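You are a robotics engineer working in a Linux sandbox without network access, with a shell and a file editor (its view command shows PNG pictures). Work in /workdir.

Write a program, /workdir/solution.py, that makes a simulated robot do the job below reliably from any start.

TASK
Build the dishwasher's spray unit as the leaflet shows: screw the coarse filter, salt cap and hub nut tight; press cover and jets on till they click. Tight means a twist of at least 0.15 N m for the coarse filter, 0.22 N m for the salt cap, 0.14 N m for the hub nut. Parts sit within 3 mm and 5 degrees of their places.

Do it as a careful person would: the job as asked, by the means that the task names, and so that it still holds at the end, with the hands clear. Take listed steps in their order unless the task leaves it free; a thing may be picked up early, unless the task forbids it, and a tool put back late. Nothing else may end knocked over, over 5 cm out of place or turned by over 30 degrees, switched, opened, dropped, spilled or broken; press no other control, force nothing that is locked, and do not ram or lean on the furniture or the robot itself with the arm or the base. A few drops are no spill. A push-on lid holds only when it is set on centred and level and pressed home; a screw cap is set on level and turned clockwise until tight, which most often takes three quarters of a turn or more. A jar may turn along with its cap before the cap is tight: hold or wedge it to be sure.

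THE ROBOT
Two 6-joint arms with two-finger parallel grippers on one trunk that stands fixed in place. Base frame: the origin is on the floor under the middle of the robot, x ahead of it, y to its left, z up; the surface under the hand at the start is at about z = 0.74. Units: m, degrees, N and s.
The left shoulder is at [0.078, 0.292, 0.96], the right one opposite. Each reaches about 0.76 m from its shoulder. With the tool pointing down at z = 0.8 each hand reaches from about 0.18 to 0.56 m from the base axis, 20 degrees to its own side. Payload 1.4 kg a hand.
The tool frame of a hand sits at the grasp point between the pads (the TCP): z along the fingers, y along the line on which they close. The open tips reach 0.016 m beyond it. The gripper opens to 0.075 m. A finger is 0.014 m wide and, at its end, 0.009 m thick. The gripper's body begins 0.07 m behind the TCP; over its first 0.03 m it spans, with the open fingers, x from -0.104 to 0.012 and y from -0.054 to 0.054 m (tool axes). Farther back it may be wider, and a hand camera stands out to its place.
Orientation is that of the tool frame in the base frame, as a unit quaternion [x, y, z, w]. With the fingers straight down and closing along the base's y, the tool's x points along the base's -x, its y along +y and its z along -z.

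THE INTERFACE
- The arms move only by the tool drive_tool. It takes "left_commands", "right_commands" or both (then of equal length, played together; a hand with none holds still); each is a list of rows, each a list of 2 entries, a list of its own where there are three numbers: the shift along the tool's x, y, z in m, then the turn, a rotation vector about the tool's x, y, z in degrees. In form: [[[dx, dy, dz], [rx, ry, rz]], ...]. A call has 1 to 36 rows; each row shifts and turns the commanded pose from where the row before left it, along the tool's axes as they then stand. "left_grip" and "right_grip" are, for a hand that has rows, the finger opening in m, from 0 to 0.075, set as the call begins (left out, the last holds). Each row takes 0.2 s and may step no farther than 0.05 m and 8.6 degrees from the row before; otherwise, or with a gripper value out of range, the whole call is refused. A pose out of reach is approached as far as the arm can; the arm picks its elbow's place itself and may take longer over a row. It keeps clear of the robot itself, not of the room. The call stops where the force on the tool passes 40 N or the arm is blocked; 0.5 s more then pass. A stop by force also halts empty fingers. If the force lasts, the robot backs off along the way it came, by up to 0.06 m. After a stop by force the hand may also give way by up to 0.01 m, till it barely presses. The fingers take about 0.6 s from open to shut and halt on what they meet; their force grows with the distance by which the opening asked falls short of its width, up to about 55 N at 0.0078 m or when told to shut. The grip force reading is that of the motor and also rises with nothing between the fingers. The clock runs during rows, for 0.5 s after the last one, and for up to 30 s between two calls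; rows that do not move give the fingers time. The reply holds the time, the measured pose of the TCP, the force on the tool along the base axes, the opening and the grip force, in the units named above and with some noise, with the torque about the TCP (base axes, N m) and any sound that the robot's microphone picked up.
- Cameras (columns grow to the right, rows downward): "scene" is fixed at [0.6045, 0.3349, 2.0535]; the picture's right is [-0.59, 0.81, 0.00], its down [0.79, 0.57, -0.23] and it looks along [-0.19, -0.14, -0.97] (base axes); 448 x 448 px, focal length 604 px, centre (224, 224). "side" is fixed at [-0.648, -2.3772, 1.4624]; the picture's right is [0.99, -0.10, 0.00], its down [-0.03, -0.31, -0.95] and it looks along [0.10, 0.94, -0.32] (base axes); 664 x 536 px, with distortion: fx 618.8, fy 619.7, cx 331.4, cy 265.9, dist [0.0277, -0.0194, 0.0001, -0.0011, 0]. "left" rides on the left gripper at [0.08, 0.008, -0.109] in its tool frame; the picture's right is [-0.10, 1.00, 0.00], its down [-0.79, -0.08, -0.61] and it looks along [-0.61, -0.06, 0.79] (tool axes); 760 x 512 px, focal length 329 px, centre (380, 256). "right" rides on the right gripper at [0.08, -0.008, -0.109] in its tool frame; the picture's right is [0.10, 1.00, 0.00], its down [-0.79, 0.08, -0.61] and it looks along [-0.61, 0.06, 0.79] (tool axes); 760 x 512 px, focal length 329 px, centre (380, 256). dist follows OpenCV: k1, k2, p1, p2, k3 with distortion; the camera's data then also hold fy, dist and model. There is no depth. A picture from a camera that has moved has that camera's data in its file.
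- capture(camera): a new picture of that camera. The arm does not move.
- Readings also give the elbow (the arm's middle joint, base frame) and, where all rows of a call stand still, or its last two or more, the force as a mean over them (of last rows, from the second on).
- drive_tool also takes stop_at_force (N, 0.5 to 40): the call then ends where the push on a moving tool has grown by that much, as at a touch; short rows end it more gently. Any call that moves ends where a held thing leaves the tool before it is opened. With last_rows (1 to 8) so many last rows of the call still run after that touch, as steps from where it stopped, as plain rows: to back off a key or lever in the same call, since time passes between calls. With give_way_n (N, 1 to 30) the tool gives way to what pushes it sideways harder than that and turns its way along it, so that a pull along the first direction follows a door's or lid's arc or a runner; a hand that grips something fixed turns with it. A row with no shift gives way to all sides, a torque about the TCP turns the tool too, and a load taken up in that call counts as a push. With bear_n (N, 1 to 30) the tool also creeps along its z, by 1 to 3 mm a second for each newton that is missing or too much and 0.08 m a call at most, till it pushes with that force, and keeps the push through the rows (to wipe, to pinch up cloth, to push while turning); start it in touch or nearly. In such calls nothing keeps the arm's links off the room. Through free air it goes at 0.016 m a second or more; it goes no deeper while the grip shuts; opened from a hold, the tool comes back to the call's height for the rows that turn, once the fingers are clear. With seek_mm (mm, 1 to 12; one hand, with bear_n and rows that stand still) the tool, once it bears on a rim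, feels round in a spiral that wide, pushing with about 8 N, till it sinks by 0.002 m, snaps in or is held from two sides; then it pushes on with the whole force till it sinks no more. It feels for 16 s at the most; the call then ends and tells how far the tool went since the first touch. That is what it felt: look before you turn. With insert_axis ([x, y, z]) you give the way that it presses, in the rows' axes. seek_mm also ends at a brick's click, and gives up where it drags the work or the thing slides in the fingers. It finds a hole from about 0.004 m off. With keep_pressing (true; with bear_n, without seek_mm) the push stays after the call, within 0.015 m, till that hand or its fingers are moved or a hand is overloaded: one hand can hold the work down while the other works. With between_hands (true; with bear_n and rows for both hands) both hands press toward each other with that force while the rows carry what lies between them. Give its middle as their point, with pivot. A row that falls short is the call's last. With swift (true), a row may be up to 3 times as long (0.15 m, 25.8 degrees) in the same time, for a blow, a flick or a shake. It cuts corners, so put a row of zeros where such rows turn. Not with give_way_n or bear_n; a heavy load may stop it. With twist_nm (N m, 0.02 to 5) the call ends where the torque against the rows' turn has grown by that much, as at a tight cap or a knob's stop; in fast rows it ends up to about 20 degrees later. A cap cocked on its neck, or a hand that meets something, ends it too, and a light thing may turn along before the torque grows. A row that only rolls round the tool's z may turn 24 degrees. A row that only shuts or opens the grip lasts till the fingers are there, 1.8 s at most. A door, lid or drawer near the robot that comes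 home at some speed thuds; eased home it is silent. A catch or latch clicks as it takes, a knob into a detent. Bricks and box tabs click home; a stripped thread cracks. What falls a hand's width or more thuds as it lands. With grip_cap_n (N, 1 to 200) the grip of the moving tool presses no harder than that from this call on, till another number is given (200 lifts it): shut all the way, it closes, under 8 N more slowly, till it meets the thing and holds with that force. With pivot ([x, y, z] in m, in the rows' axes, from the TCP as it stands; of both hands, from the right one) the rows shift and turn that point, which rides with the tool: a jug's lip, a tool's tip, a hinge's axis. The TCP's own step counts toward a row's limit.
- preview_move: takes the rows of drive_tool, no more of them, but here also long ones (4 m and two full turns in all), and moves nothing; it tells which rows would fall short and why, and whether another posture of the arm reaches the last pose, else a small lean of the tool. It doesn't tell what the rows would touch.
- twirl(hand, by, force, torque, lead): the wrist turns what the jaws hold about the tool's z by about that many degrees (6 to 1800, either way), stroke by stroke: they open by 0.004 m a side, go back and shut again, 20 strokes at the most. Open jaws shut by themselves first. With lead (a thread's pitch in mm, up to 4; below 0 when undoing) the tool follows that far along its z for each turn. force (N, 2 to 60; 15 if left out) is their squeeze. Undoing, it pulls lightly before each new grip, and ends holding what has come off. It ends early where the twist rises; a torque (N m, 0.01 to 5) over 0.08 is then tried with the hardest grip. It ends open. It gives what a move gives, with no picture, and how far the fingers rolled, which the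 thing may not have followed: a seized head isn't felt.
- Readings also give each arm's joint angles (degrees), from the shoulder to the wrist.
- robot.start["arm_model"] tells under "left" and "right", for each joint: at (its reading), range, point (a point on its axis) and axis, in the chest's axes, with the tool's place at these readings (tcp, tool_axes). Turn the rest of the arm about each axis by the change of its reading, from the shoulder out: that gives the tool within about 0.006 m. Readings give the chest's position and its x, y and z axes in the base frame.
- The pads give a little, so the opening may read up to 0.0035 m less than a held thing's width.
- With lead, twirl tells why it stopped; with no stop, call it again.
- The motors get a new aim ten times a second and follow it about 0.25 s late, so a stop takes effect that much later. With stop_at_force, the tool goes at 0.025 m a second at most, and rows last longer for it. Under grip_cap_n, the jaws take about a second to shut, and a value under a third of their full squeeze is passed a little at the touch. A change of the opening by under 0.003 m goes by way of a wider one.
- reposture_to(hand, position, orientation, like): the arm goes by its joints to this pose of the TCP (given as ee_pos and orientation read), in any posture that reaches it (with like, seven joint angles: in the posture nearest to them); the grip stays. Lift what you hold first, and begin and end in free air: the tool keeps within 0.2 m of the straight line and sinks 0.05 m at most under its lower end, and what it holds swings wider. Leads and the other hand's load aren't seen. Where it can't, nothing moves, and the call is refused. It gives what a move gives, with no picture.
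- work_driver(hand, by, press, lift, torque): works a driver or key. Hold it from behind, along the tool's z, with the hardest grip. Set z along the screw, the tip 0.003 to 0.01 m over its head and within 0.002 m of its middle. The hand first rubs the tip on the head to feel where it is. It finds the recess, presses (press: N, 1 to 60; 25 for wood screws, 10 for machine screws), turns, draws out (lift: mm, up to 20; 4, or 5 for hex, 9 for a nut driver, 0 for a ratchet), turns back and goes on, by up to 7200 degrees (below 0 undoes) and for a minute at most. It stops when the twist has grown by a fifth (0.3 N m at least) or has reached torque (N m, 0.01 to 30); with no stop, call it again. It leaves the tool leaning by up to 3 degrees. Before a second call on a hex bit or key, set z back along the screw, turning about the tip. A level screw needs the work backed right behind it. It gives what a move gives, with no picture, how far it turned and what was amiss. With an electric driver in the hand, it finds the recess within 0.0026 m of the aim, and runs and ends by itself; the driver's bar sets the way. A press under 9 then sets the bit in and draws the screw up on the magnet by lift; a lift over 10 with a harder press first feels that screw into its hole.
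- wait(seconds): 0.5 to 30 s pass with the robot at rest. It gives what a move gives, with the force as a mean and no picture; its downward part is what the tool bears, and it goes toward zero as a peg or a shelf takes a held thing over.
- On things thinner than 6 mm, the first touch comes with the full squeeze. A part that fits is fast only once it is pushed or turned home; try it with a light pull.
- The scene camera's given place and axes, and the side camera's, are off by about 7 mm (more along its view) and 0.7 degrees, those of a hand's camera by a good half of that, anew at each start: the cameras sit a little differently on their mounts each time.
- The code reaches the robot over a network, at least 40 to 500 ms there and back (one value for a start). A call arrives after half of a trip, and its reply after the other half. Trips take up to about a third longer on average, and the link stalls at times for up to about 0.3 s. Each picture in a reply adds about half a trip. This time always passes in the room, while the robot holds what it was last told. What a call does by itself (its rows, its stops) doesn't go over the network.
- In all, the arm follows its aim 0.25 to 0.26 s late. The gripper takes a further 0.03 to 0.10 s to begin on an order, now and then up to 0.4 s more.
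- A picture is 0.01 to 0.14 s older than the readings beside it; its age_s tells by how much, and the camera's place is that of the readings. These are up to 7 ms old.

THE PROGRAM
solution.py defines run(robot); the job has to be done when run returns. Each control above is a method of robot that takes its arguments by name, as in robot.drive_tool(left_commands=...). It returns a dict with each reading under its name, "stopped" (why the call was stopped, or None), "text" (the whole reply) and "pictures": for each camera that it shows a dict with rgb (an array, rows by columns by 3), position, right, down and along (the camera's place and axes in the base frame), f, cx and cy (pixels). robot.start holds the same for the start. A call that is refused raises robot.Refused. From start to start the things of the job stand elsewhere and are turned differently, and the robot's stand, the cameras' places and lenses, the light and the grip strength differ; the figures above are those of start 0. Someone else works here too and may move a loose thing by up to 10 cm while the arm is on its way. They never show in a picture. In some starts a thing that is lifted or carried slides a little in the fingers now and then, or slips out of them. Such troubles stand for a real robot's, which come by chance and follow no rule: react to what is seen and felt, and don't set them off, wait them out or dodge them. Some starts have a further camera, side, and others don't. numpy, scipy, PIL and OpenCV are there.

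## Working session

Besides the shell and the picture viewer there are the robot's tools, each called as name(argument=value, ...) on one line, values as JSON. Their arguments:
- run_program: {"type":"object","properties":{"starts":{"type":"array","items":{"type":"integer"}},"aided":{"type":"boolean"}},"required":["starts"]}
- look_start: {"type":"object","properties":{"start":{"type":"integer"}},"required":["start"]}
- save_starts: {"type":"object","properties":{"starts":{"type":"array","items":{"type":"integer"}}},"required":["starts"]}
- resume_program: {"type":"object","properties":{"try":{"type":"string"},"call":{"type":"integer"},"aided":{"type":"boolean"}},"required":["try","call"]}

Start 0 reads:
time_s: 0.0
left_ee_pos: [0.2788, 0.1839, 1.0158]
left_orientation: [0.0, 1.0, -0.003, 0.0]
left_wrist_force: [0.0, -0.1, 0.1]
left_moment: [0.0, 0.01, 0.0]
left_width: 0.0747
left_gripper_force: 0.1
left_joint angles: [23.7, 3.6, 0.0, 92.8, 83.5, 89.7, 23.7]
left_elbow: [0.0955, 0.2829, 1.223]
right_ee_pos: [0.2686, -0.0432, 1.016]
right_orientation: [-0.002, 1.0, 0.002, -0.002]
right_wrist_force: [-0.1, -0.1, -0.6]
right_moment: [0.0, -0.04, -0.03]
right_width: 0.0752
right_gripper_force: 0.2
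right_joint angles: [45.4, 20.6, 0.0, 71.9, 87.4, 89.7, 45.1]
right_elbow: [0.1382, -0.221, 1.2077]
chest position: [-0.0001, -0.0001, 0.9601]
chest axes: [[1.0, 0.0, 0.0], [0.0, 1.0, 0.0], [0.0, 0.0, 1.0]]
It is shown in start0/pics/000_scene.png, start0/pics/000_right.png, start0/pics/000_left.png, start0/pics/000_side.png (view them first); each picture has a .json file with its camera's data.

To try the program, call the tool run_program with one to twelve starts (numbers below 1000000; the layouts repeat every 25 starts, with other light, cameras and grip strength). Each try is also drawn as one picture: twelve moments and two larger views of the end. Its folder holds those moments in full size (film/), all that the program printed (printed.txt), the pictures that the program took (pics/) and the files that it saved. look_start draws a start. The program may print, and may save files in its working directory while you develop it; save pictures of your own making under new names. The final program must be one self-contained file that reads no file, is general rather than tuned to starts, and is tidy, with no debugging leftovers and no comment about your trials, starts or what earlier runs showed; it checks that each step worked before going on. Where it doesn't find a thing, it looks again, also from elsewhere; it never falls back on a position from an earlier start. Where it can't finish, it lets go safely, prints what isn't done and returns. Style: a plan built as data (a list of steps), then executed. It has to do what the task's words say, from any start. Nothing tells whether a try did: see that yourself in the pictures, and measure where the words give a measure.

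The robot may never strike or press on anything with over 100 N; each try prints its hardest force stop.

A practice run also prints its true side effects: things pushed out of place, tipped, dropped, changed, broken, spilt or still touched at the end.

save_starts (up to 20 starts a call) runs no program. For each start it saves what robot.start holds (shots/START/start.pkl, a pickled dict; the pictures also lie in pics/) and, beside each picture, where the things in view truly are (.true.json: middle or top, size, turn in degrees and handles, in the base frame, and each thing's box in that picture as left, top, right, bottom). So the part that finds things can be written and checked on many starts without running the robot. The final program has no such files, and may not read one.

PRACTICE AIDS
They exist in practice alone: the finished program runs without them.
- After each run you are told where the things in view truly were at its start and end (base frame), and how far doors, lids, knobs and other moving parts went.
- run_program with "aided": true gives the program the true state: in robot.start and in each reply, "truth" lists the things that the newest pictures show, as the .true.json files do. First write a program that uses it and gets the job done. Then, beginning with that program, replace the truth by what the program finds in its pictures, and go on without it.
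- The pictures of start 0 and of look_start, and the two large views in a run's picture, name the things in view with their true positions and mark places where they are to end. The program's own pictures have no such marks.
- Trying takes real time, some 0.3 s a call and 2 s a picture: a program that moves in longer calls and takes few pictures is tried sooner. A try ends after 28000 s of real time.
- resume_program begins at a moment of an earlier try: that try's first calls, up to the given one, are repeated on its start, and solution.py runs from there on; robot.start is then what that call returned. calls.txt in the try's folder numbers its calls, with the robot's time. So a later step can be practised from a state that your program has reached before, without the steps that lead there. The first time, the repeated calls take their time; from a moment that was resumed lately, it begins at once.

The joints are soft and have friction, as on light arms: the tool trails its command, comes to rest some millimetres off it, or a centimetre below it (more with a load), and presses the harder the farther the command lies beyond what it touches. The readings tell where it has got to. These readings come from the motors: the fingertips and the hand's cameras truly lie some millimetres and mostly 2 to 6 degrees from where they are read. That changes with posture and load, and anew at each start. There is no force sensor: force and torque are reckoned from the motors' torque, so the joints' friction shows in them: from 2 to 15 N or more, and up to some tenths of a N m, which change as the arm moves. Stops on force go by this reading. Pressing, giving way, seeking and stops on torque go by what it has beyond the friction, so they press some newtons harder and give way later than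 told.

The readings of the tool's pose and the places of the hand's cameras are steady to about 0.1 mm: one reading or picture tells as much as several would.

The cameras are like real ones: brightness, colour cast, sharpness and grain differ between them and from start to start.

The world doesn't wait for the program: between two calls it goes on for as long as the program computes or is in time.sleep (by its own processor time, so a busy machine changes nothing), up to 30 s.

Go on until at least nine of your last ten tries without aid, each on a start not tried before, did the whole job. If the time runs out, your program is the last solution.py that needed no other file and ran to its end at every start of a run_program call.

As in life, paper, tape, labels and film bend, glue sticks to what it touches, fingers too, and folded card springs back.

```bash
cd /workdir; ls -laR . | head -50; for f in start0/pics/*.json; do echo $f; cat $f; echo; done; nproc; python3 -V; pip list 2>/dev/null
```

```text
.:
total 16
drwxr-xr-x  4 agent agent 4096 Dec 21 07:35 .
drwxr-xr-x 22 root  root  4096 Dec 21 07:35 ..
drwxr-xr-x  2 agent agent 4096 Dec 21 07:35 pics
drwxr-xr-x  3 agent agent 4096 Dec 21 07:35 start0

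./pics:
total 8
drwxr-xr-x 2 agent agent 4096 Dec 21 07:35 .
drwxr-xr-x 4 agent agent 4096 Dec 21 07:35 ..

./start0:
total 12
drwxr-xr-x 3 agent agent 4096 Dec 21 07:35 .
drwxr-xr-x 4 agent agent 4096 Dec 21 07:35 ..
drwxr-xr-x 2 agent agent 4096 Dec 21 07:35 pics

./start0/pics:
total 1832
drwxr-xr-x 2 agent agent   4096 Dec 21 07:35 .
drwxr-xr-x 3 agent agent   4096 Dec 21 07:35 ..
-rw-r--r-- 1 agent agent    198 Jan  1  1970 000_left.json
-rw-r--r-- 1 agent agent 564097 Jan  1  1970 000_left.png
-rw-r--r-- 1 agent agent    199 Jan  1  1970 000_right.json
-rw-r--r-- 1 agent agent 508180 Jan  1  1970 000_right.png
-rw-r--r-- 1 agent agent    198 Jan  1  1970 000_scene.json
-rw-r--r-- 1 agent agent 350328 Jan  1  1970 000_scene.png
-rw-r--r-- 1 agent agent    278 Jan  1  1970 000_side.json
-rw-r--r-- 1 agent agent 421463 Jan  1  1970 000_side.png
start0/pics/000_left.json
{"position": [0.1988, 0.1919, 1.1246], "right": [0.0966, 0.9953, -0.0053], "down": [0.7867, -0.0731, 0.6131], "along": [0.6098, -0.0634, -0.79], "f": 329.3, "cx": 380.0, "cy": 256.0, "age_s": 0.133}
start0/pics/000_right.json
{"position": [0.1887, -0.0517, 1.1257], "right": [-0.1014, 0.9949, 0.0043], "down": [0.7888, 0.0777, 0.6097], "along": [0.6062, 0.0652, -0.7926], "f": 329.3, "cx": 380.0, "cy": 256.0, "age_s": 0.118}
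start0/pics/000_scene.json
{"position": [0.6045, 0.3349, 2.0535], "right": [-0.5859, 0.8103, 0.0], "down": [0.7882, 0.5699, -0.2324], "along": [-0.1883, -0.1362, -0.9726], "f": 604.5, "cx": 224.0, "cy": 224.0, "age_s": 0.135}
start0/pics/000_side.json
{"position": [-0.648, -2.3772, 1.4624], "right": [0.9948, -0.1019, 0.0], "down": [-0.0321, -0.3135, -0.9491], "along": [0.0967, 0.9441, -0.3151], "f": 618.8, "cx": 331.4, "cy": 265.9, "fy": 619.7, "dist": [0.0277, -0.0194, 0.0001, -0.0011, 0], "model": "radial", "age_s": 0.122}
2
Python 3.13.15
```

View /workdir/start0/pics/000_scene.png

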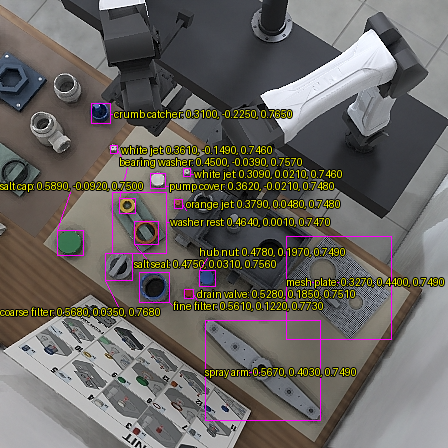

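View /workdir/start0/pics/000_right.png

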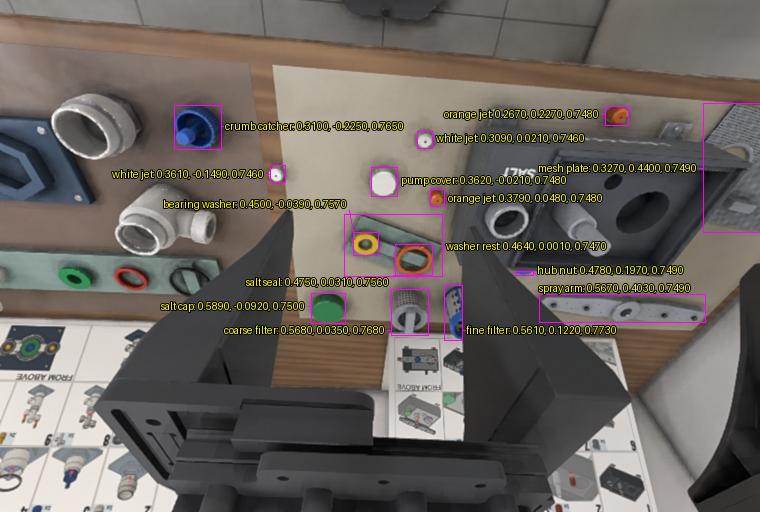

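View /workdir/start0/pics/000_left.png

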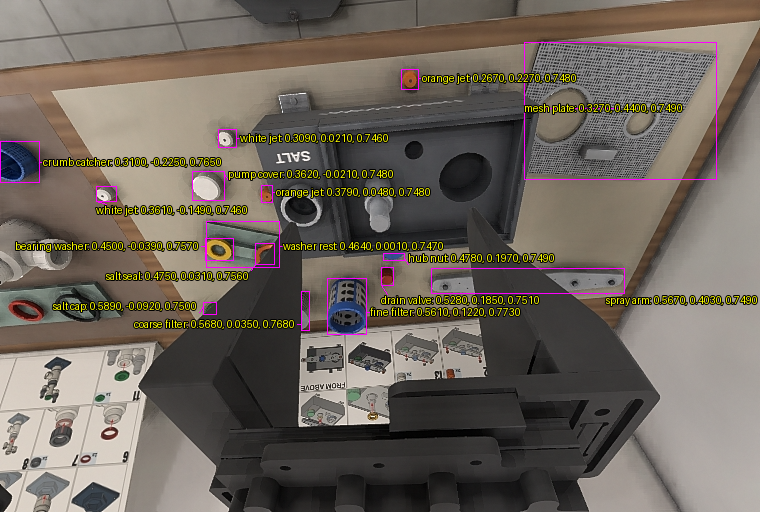

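View /workdir/start0/pics/000_side.png

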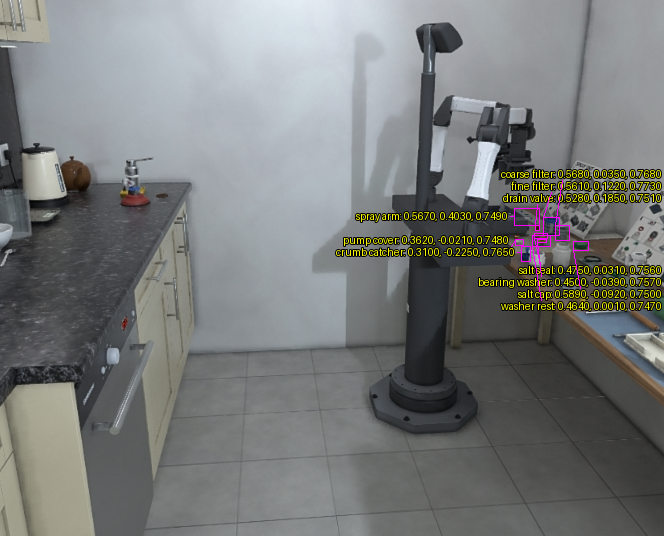

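save_starts(starts=[0,1,2,3,4,5,6,7,8,9,10,11,12,13,14,15,16,17,18,19])

```text
shots/0: start.pkl, pics/000_scene.true.json, pics/000_right.true.json, pics/000_left.true.json, pics/000_side.true.json
shots/1: start.pkl, pics/000_scene.true.json, pics/000_right.true.json, pics/000_left.true.json, pics/000_side.true.json
shots/2: start.pkl, pics/000_scene.true.json, pics/000_right.true.json, pics/000_left.true.json, pics/000_side.true.json
shots/3: start.pkl, pics/000_scene.true.json, pics/000_right.true.json, pics/000_left.true.json, pics/000_side.true.json
shots/4: start.pkl, pics/000_scene.true.json, pics/000_right.true.json, pics/000_left.true.json, pics/000_side.true.json
shots/5: start.pkl, pics/000_scene.true.json, pics/000_right.true.json, pics/000_left.true.json, pics/000_side.true.json
shots/6: start.pkl, pics/000_scene.true.json, pics/000_right.true.json, pics/000_left.true.json, pics/000_side.true.json
shots/7: start.pkl, pics/000_scene.true.json, pics/000_right.true.json, pics/000_left.true.json, pics/000_side.true.json
shots/8: start.pkl, pics/000_scene.true.json, pics/000_right.true.json, pics/000_left.true.json, pics/000_side.true.json
shots/9: start.pkl, pics/000_scene.true.json, pics/000_right.true.json, pics/000_left.true.json, pics/000_side.true.json
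shots/10: start.pkl, pics/000_scene.true.json, pics/000_right.true.json, pics/000_left.true.json, pics/000_side.true.json
shots/11: start.pkl, pics/000_scene.true.json, pics/000_right.true.json, pics/000_left.true.json, pics/000_side.true.json
shots/12: start.pkl, pics/000_scene.true.json, pics/000_right.true.json, pics/000_left.true.json, pics/000_side.true.json
shots/13: start.pkl, pics/000_scene.true.json, pics/000_right.true.json, pics/000_left.true.json, pics/000_side.true.json
shots/14: start.pkl, pics/000_scene.true.json, pics/000_right.true.json, pics/000_left.true.json, pics/000_side.true.json
shots/15: start.pkl, pics/000_scene.true.json, pics/000_right.true.json, pics/000_left.true.json, pics/000_side.true.json
shots/16: start.pkl, pics/000_scene.true.json, pics/000_right.true.json, pics/000_left.true.json, pics/000_side.true.json
shots/17: start.pkl, pics/000_scene.true.json, pics/000_right.true.json, pics/000_left.true.json, pics/000_side.true.json
shots/18: start.pkl, pics/000_scene.true.json, pics/000_right.true.json, pics/000_left.true.json, pics/000_side.true.json
shots/19: start.pkl, pics/000_scene.true.json, pics/000_right.true.json, pics/000_left.true.json, pics/000_side.true.json
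```

```bash
cd /workdir; ls -R shots | head -40; cat shots/0/pics/*scene*.true.json; python3 -c "
import scipy, cv2, numpy, PIL; print(scipy.__version__, cv2.__version__, numpy.__version__, PIL.__version__)"; free -g; which gcc g++ cc; python3 -c "import matplotlib" ; python3 -c "import torch"; python3 -c "import sklearn"; python3 -c "import numba"
```

```text
shots:
0
1
10
11
12
13
14
15
16
17
18
19
2
3
4
5
6
7
8
9

shots/0:
pics
start.pkl

shots/0/pics:
000_left.json
000_left.png
000_left.true.json
000_right.json
000_right.png
000_right.true.json
000_scene.json
000_scene.png
000_scene.true.json
000_side.json
000_side.png
000_side.true.json

{"time_s": 0.0, "things": [{"name": "drain valve", "centre": [0.528, 0.185, 0.751], "size": [0.018, 0.018, 0.022], "yaw": -108.0, "tilt": 0, "foot_top_z": [0.74, 0.762], "box": [184, 289, 193, 298]}, {"name": "mesh plate", "centre": [0.327, 0.44, 0.749], "size": [0.186, 0.136, 0.019], "yaw": 82.0, "tilt": 0, "foot_top_z": [0.74, 0.759], "box": [286, 236, 391, 339]}, {"name": "fine filter", "centre": [0.561, 0.122, 0.773], "size": [0.056, 0.056, 0.066], "yaw": -91.0, "tilt": 0, "foot_top_z": [0.74, 0.806], "box": [139, 272, 169, 302]}, {"name": "salt seal", "centre": [0.475, 0.031, 0.756], "size": [0.052, 0.052, 0.005], "yaw": -110.0, "tilt": 0, "foot_top_z": [0.754, 0.759], "box": [134, 221, 158, 244]}, {"name": "bearing washer", "centre": [0.45, -0.039, 0.757], "size": [0.034, 0.034, 0.006], "yaw": -110.0, "tilt": 0, "foot_top_z": [0.754, 0.76], "box": [119, 198, 135, 213]}, {"name": "spray arm", "centre": [0.567, 0.403, 0.749], "size": [0.3, 0.046, 0.018], "yaw": -94.0, "tilt": 0, "foot_top_z": [0.74, 0.758], "box": [205, 320, 320, 420]}, {"name": "pump cover", "centre": [0.362, -0.021, 0.748], "size": [0.032, 0.032, 0.016], "yaw":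 89.0, "tilt": 0, "foot_top_z": [0.74, 0.756], "box": [150, 173, 165, 188]}, {"name": "coarse filter", "centre": [0.568, 0.035, 0.768], "size": [0.056, 0.056, 0.056], "yaw": -178.0, "tilt": 0, "foot_top_z": [0.74, 0.796], "box": [105, 253, 132, 280]}, {"name": "salt cap", "centre": [0.589, -0.092, 0.75], "size": [0.052, 0.052, 0.02], "yaw": -110.0, "tilt": 0, "foot_top_z": [0.74, 0.76], "box": [57, 230, 83, 255]}, {"name": "hub nut", "centre": [0.478, 0.197, 0.749], "size": [0.033, 0.033, 0.018], "yaw": 10.0, "tilt": 0, "foot_top_z": [0.74, 0.758], "box": [199, 270, 215, 286]}, {"name": "orange jet", "centre": [0.267, 0.227, 0.748], "size": [0.016, 0.016, 0.016], "yaw": 7.0, "tilt": 0, "foot_top_z": [0.74, 0.756]}, {"name": "orange jet", "centre": [0.379, 0.048, 0.748], "size": [0.016, 0.016, 0.016], "yaw": 151.0, "tilt": 0, "foot_top_z": [0.74, 0.756], "box": [174, 199, 182, 208]}, {"name": "white jet", "centre": [0.361, -0.149, 0.746], "size": [0.016, 0.016, 0.013], "yaw": -124.0, "tilt": 0, "foot_top_z": [0.74, 0.753], "box": [110, 145, 117, 153]}, {"name": "white jet", "centre": [0.309, 0.021, 0.746], "size": [0.016, 0.016, 0.013], "yaw": -19.0, "tilt": 0, "foot_top_z": [0.74, 0.753], "box": [183, 168, 190, 176]}, {"name": "crumb catcher", "centre": [0.31, -0.225, 0.765], "size": [0.04, 0.04, 0.05], "yaw": -90.0, "tilt": 0, "foot_top_z": [0.74, 0.79], "box": [91, 103, 110, 123]}, {"name": "washer rest", "centre": [0.464, 0.001, 0.747], "size": [0.124, 0.064, 0.014], "yaw": -110.0, "tilt": 0, "foot_top_z": [0.74, 0.754], "box": [112, 192, 166, 253]}]}1.16.1 4.12.0 2.3.5 12.3.0
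               total        used        free      shared  buff/cache   available
Mem:               3           0           3           0           0           3
Swap:              0           0           0which: no gcc in (/usr/local/sbin:/usr/local/bin:/usr/sbin:/usr/bin:/sbin:/bin)
which: no g++ in (/usr/local/sbin:/usr/local/bin:/usr/sbin:/usr/bin:/sbin:/bin)
which: no cc in (/usr/local/sbin:/usr/local/bin:/usr/sbin:/usr/bin:/sbin:/bin)
Traceback (most recent call last):
  File "<string>", line 1, in <module>
    import matplotlib
ModuleNotFoundError: No module named 'matplotlib'
Traceback (most recent call last):
  File "<string>", line 1, in <module>
    import torch
ModuleNotFoundError: No module named 'torch'
Traceback (most recent call last):
  File "<string>", line 1, in <module>
    import sklearn
ModuleNotFoundError: No module named 'sklearn'
Traceback (most recent call last):
  File "<string>", line 1, in <module>
    import numba
ModuleNotFoundError: No module named 'numba'
```

save_starts(starts=[20,21,22,23,24,25,26,27,28,29,30,31,32,33,34,35,36,37,38,39])

```text
shots/20: start.pkl, pics/000_scene.true.json, pics/000_right.true.json, pics/000_left.true.json, pics/000_side.true.json
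shots/21: start.pkl, pics/000_scene.true.json, pics/000_right.true.json, pics/000_left.true.json, pics/000_side.true.json
shots/22: start.pkl, pics/000_scene.true.json, pics/000_right.true.json, pics/000_left.true.json, pics/000_side.true.json
shots/23: start.pkl, pics/000_scene.true.json, pics/000_right.true.json, pics/000_left.true.json, pics/000_side.true.json
shots/24: start.pkl, pics/000_scene.true.json, pics/000_right.true.json, pics/000_left.true.json, pics/000_side.true.json
shots/25: start.pkl, pics/000_scene.true.json, pics/000_right.true.json, pics/000_left.true.json, pics/000_side.true.json
shots/26: start.pkl, pics/000_scene.true.json, pics/000_right.true.json, pics/000_left.true.json, pics/000_side.true.json
shots/27: start.pkl, pics/000_scene.true.json, pics/000_right.true.json, pics/000_left.true.json, pics/000_side.true.json
shots/28: start.pkl, pics/000_scene.true.json, pics/000_right.true.json, pics/000_left.true.json, pics/000_side.true.json
shots/29: start.pkl, pics/000_scene.true.json, pics/000_right.true.json, pics/000_left.true.json, pics/000_side.true.json
shots/30: start.pkl, pics/000_scene.true.json, pics/000_right.true.json, pics/000_left.true.json, pics/000_side.true.json
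shots/31: start.pkl, pics/000_scene.true.json, pics/000_right.true.json, pics/000_left.true.json, pics/000_side.true.json
shots/32: start.pkl, pics/000_scene.true.json, pics/000_right.true.json, pics/000_left.true.json, pics/000_side.true.json
shots/33: start.pkl, pics/000_scene.true.json, pics/000_right.true.json, pics/000_left.true.json, pics/000_side.true.json
shots/34: start.pkl, pics/000_scene.true.json, pics/000_right.true.json, pics/000_left.true.json, pics/000_side.true.json
shots/35: start.pkl, pics/000_scene.true.json, pics/000_right.true.json, pics/000_left.true.json, pics/000_side.true.json
shots/36: start.pkl, pics/000_scene.true.json, pics/000_right.true.json, pics/000_left.true.json, pics/000_side.true.json
shots/37: start.pkl, pics/000_scene.true.json, pics/000_right.true.json, pics/000_left.true.json, pics/000_side.true.json
shots/38: start.pkl, pics/000_scene.true.json, pics/000_right.true.json, pics/000_left.true.json, pics/000_side.true.json
shots/39: start.pkl, pics/000_scene.true.json, pics/000_right.true.json, pics/000_left.true.json, pics/000_side.true.json
```

```bash
cd /workdir; python3 -c "
import pickle, numpy as np
s=pickle.load(open('shots/0/start.pkl','rb'))
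for k,v in s.items():
    if k=='pictures':
        for c,p in v.items(): print(c,{a:(b if a!='rgb' else b.shape) for a,b in p.items()})
    else: print(k,repr(v))
"
mkdir -p tmp
python3 -c "
import cv2, numpy as np
ims=[cv2.imread(f'shots/{i}/pics/000_scene.png') for i in range(12)]
print([i.shape for i in ims])
ims=[cv2.resize(i,(448,448)) for i in ims]
cv2.imwrite('tmp/scenes.png',np.vstack([np.hstack(ims[i*4:i*4+4]) for i in range(3)]))
"
```

```text
stopped None
text 'time_s: 0.0\nleft_ee_pos: [0.2788, 0.1839, 1.0158]\nleft_orientation: [0.0, 1.0, -0.003, 0.0]\nleft_wrist_force: [0.0, -0.1, 0.1]\nleft_moment: [0.0, 0.01, 0.0]\nleft_width: 0.0747\nleft_gripper_force: 0.1\nleft_joint angles: [23.7, 3.6, 0.0, 92.8, 83.5, 89.7, 23.7]\nleft_elbow: [0.0955, 0.2829, 1.223]\nright_ee_pos: [0.2686, -0.0432, 1.016]\nright_orientation: [-0.002, 1.0, 0.002, -0.002]\nright_wrist_force: [-0.1, -0.1, -0.6]\nright_moment: [0.0, -0.04, -0.03]\nright_width: 0.0752\nright_gripper_force: 0.2\nright_joint angles: [45.4, 20.6, 0.0, 71.9, 87.4, 89.7, 45.1]\nright_elbow: [0.1382, -0.221, 1.2077]\nchest position: [-0.0001, -0.0001, 0.9601]\nchest axes: [[1.0, 0.0, 0.0], [0.0, 1.0, 0.0], [0.0, 0.0, 1.0]]'
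time_s 0.0
left_ee_pos [0.2788, 0.1839, 1.0158]
left_orientation [0.0, 1.0, -0.003, 0.0]
left_wrist_force [0.0, -0.1, 0.1]
left_moment [0.0, 0.01, 0.0]
left_width 0.0747
left_gripper_force 0.1
left_joint angles [23.7, 3.6, 0.0, 92.8, 83.5, 89.7, 23.7]
left_elbow [0.0955, 0.2829, 1.223]
right_ee_pos [0.2686, -0.0432, 1.016]
right_orientation [-0.002, 1.0, 0.002, -0.002]
right_wrist_force [-0.1, -0.1, -0.6]
right_moment [0.0, -0.04, -0.03]
right_width 0.0752
right_gripper_force 0.2
right_joint angles [45.4, 20.6, 0.0, 71.9, 87.4, 89.7, 45.1]
right_elbow [0.1382, -0.221, 1.2077]
chest position [-0.0001, -0.0001, 0.9601]
chest axes [[1.0, 0.0, 0.0], [0.0, 1.0, 0.0], [0.0, 0.0, 1.0]]
scene {'position': array([0.6045, 0.3349, 2.0535]), 'right': array([-0.5859,  0.8103,  0.    ]), 'down': array([ 0.7882,  0.5699, -0.2324]), 'along': array([-0.1883, -0.1362, -0.9726]), 'f': 604.5, 'cx': 224.0, 'cy': 224.0, 'age_s': 0.135, 'rgb': (448, 448, 3)}
right {'position': array([ 0.1887, -0.0517,  1.1257]), 'right': array([-0.1014,  0.9949,  0.0043]), 'down': array([0.7888, 0.0777, 0.6097]), 'along': array([ 0.6062,  0.0652, -0.7926]), 'f': 329.3, 'cx': 380.0, 'cy': 256.0, 'age_s': 0.118, 'rgb': (512, 760, 3)}
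left {'position': array([0.1988, 0.1919, 1.1246]), 'right': array([ 0.0966,  0.9953, -0.0053]), 'down': array([ 0.7867, -0.0731,  0.6131]), 'along': array([ 0.6098, -0.0634, -0.79  ]), 'f': 329.3, 'cx': 380.0, 'cy': 256.0, 'age_s': 0.133, 'rgb': (512, 760, 3)}
side {'position': array([-0.648 , -2.3772,  1.4624]), 'right': array([ 0.9948, -0.1019,  0.    ]), 'down': array([-0.0321, -0.3135, -0.9491]), 'along': array([ 0.0967,  0.9441, -0.3151]), 'f': 618.8, 'cx': 331.4, 'cy': 265.9, 'fy': 619.7, 'dist': array([ 0.0277, -0.0194,  0.0001, -0.0011,  0.    ]), 'model': 'radial', 'age_s': 0.122, 'rgb': (536, 664, 3)}
arm_model {'left': {'at': [23.67, 3.57, 0.0, 92.79, 83.48, 89.71, 23.72], 'range': [[-148.0, 173.0], [-88.0, 118.0], [0.0, 0.0], [2.0, 175.0], [-88.0, 88.0], [2.0, 178.0], [-118.0, 118.0]], 'point': [[0.06, 0.3, -0.0409], [0.0783, 0.2919, 0.0], [0.0783, 0.2919, 0.0], [0.0934, 0.2853, 0.2635], [0.3225, 0.1849, 0.296], [0.3588, 0.169, 0.2221], [0.3227, 0.1847, 0.1867]], 'axis': [[0.0, 0.0, -1.0], [0.4015, 0.9159, 0.0], [0.0, 0.0, 0.0], [0.4015, 0.9159, 0.0], [0.4015, 0.9159, 0.0], [0.9159, -0.4015, 0.0028], [-0.0005, 0.0058, 1.0]], 'slides': [False, False, False, False, False, False, False], 'tcp': [0.2787, 0.1839, 0.0557], 'tool_axes': [[-1.0, -0.0008, -0.0005], [-0.0008, 1.0, -0.0058], [0.0005, -0.0058, -1.0]]}, 'right': {'at': [45.36, 20.6, 0.0, 71.95, 87.44, 89.71, 45.14], 'range': [[-148.0, 173.0], [-88.0, 118.0], [0.0, 0.0], [2.0, 175.0], [-88.0, 88.0], [2.0, 178.0], [-118.0, 118.0]], 'point': [[0.06, -0.3, -0.0409], [0.074, -0.2858, 0.0], [0.074, -0.2858, 0.0], [0.1393, -0.2197, 0.2471], [0.3132, -0.0436, 0.2962], [0.3409, -0.0155, 0.2222], [0.3131, -0.0435, 0.1869]], 'axis': [[0.0, 0.0, 1.0], [-0.7115, 0.7027, 0.0], [0.0, 0.0, 0.0], [-0.7115, 0.7027, 0.0], [-0.7115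, 0.7027, 0.0], [-0.7027, -0.7115, -0.0001], [-0.0034, 0.0036, -1.0]], 'slides': [False, False, False, False, False, False, False], 'tcp': [0.2686, -0.0432, 0.056], 'tool_axes': [[-1.0, -0.0038, 0.0034], [-0.0038, 1.0, 0.0036], [-0.0034, 0.0036, -1.0]]}}
[(448, 448, 3), (448, 448, 3), (448, 448, 3), (448, 448, 3), (448, 448, 3), (448, 448, 3), (448, 448, 3), (448, 448, 3), (448, 448, 3), (448, 448, 3), (448, 448, 3), (448, 448, 3)]
```

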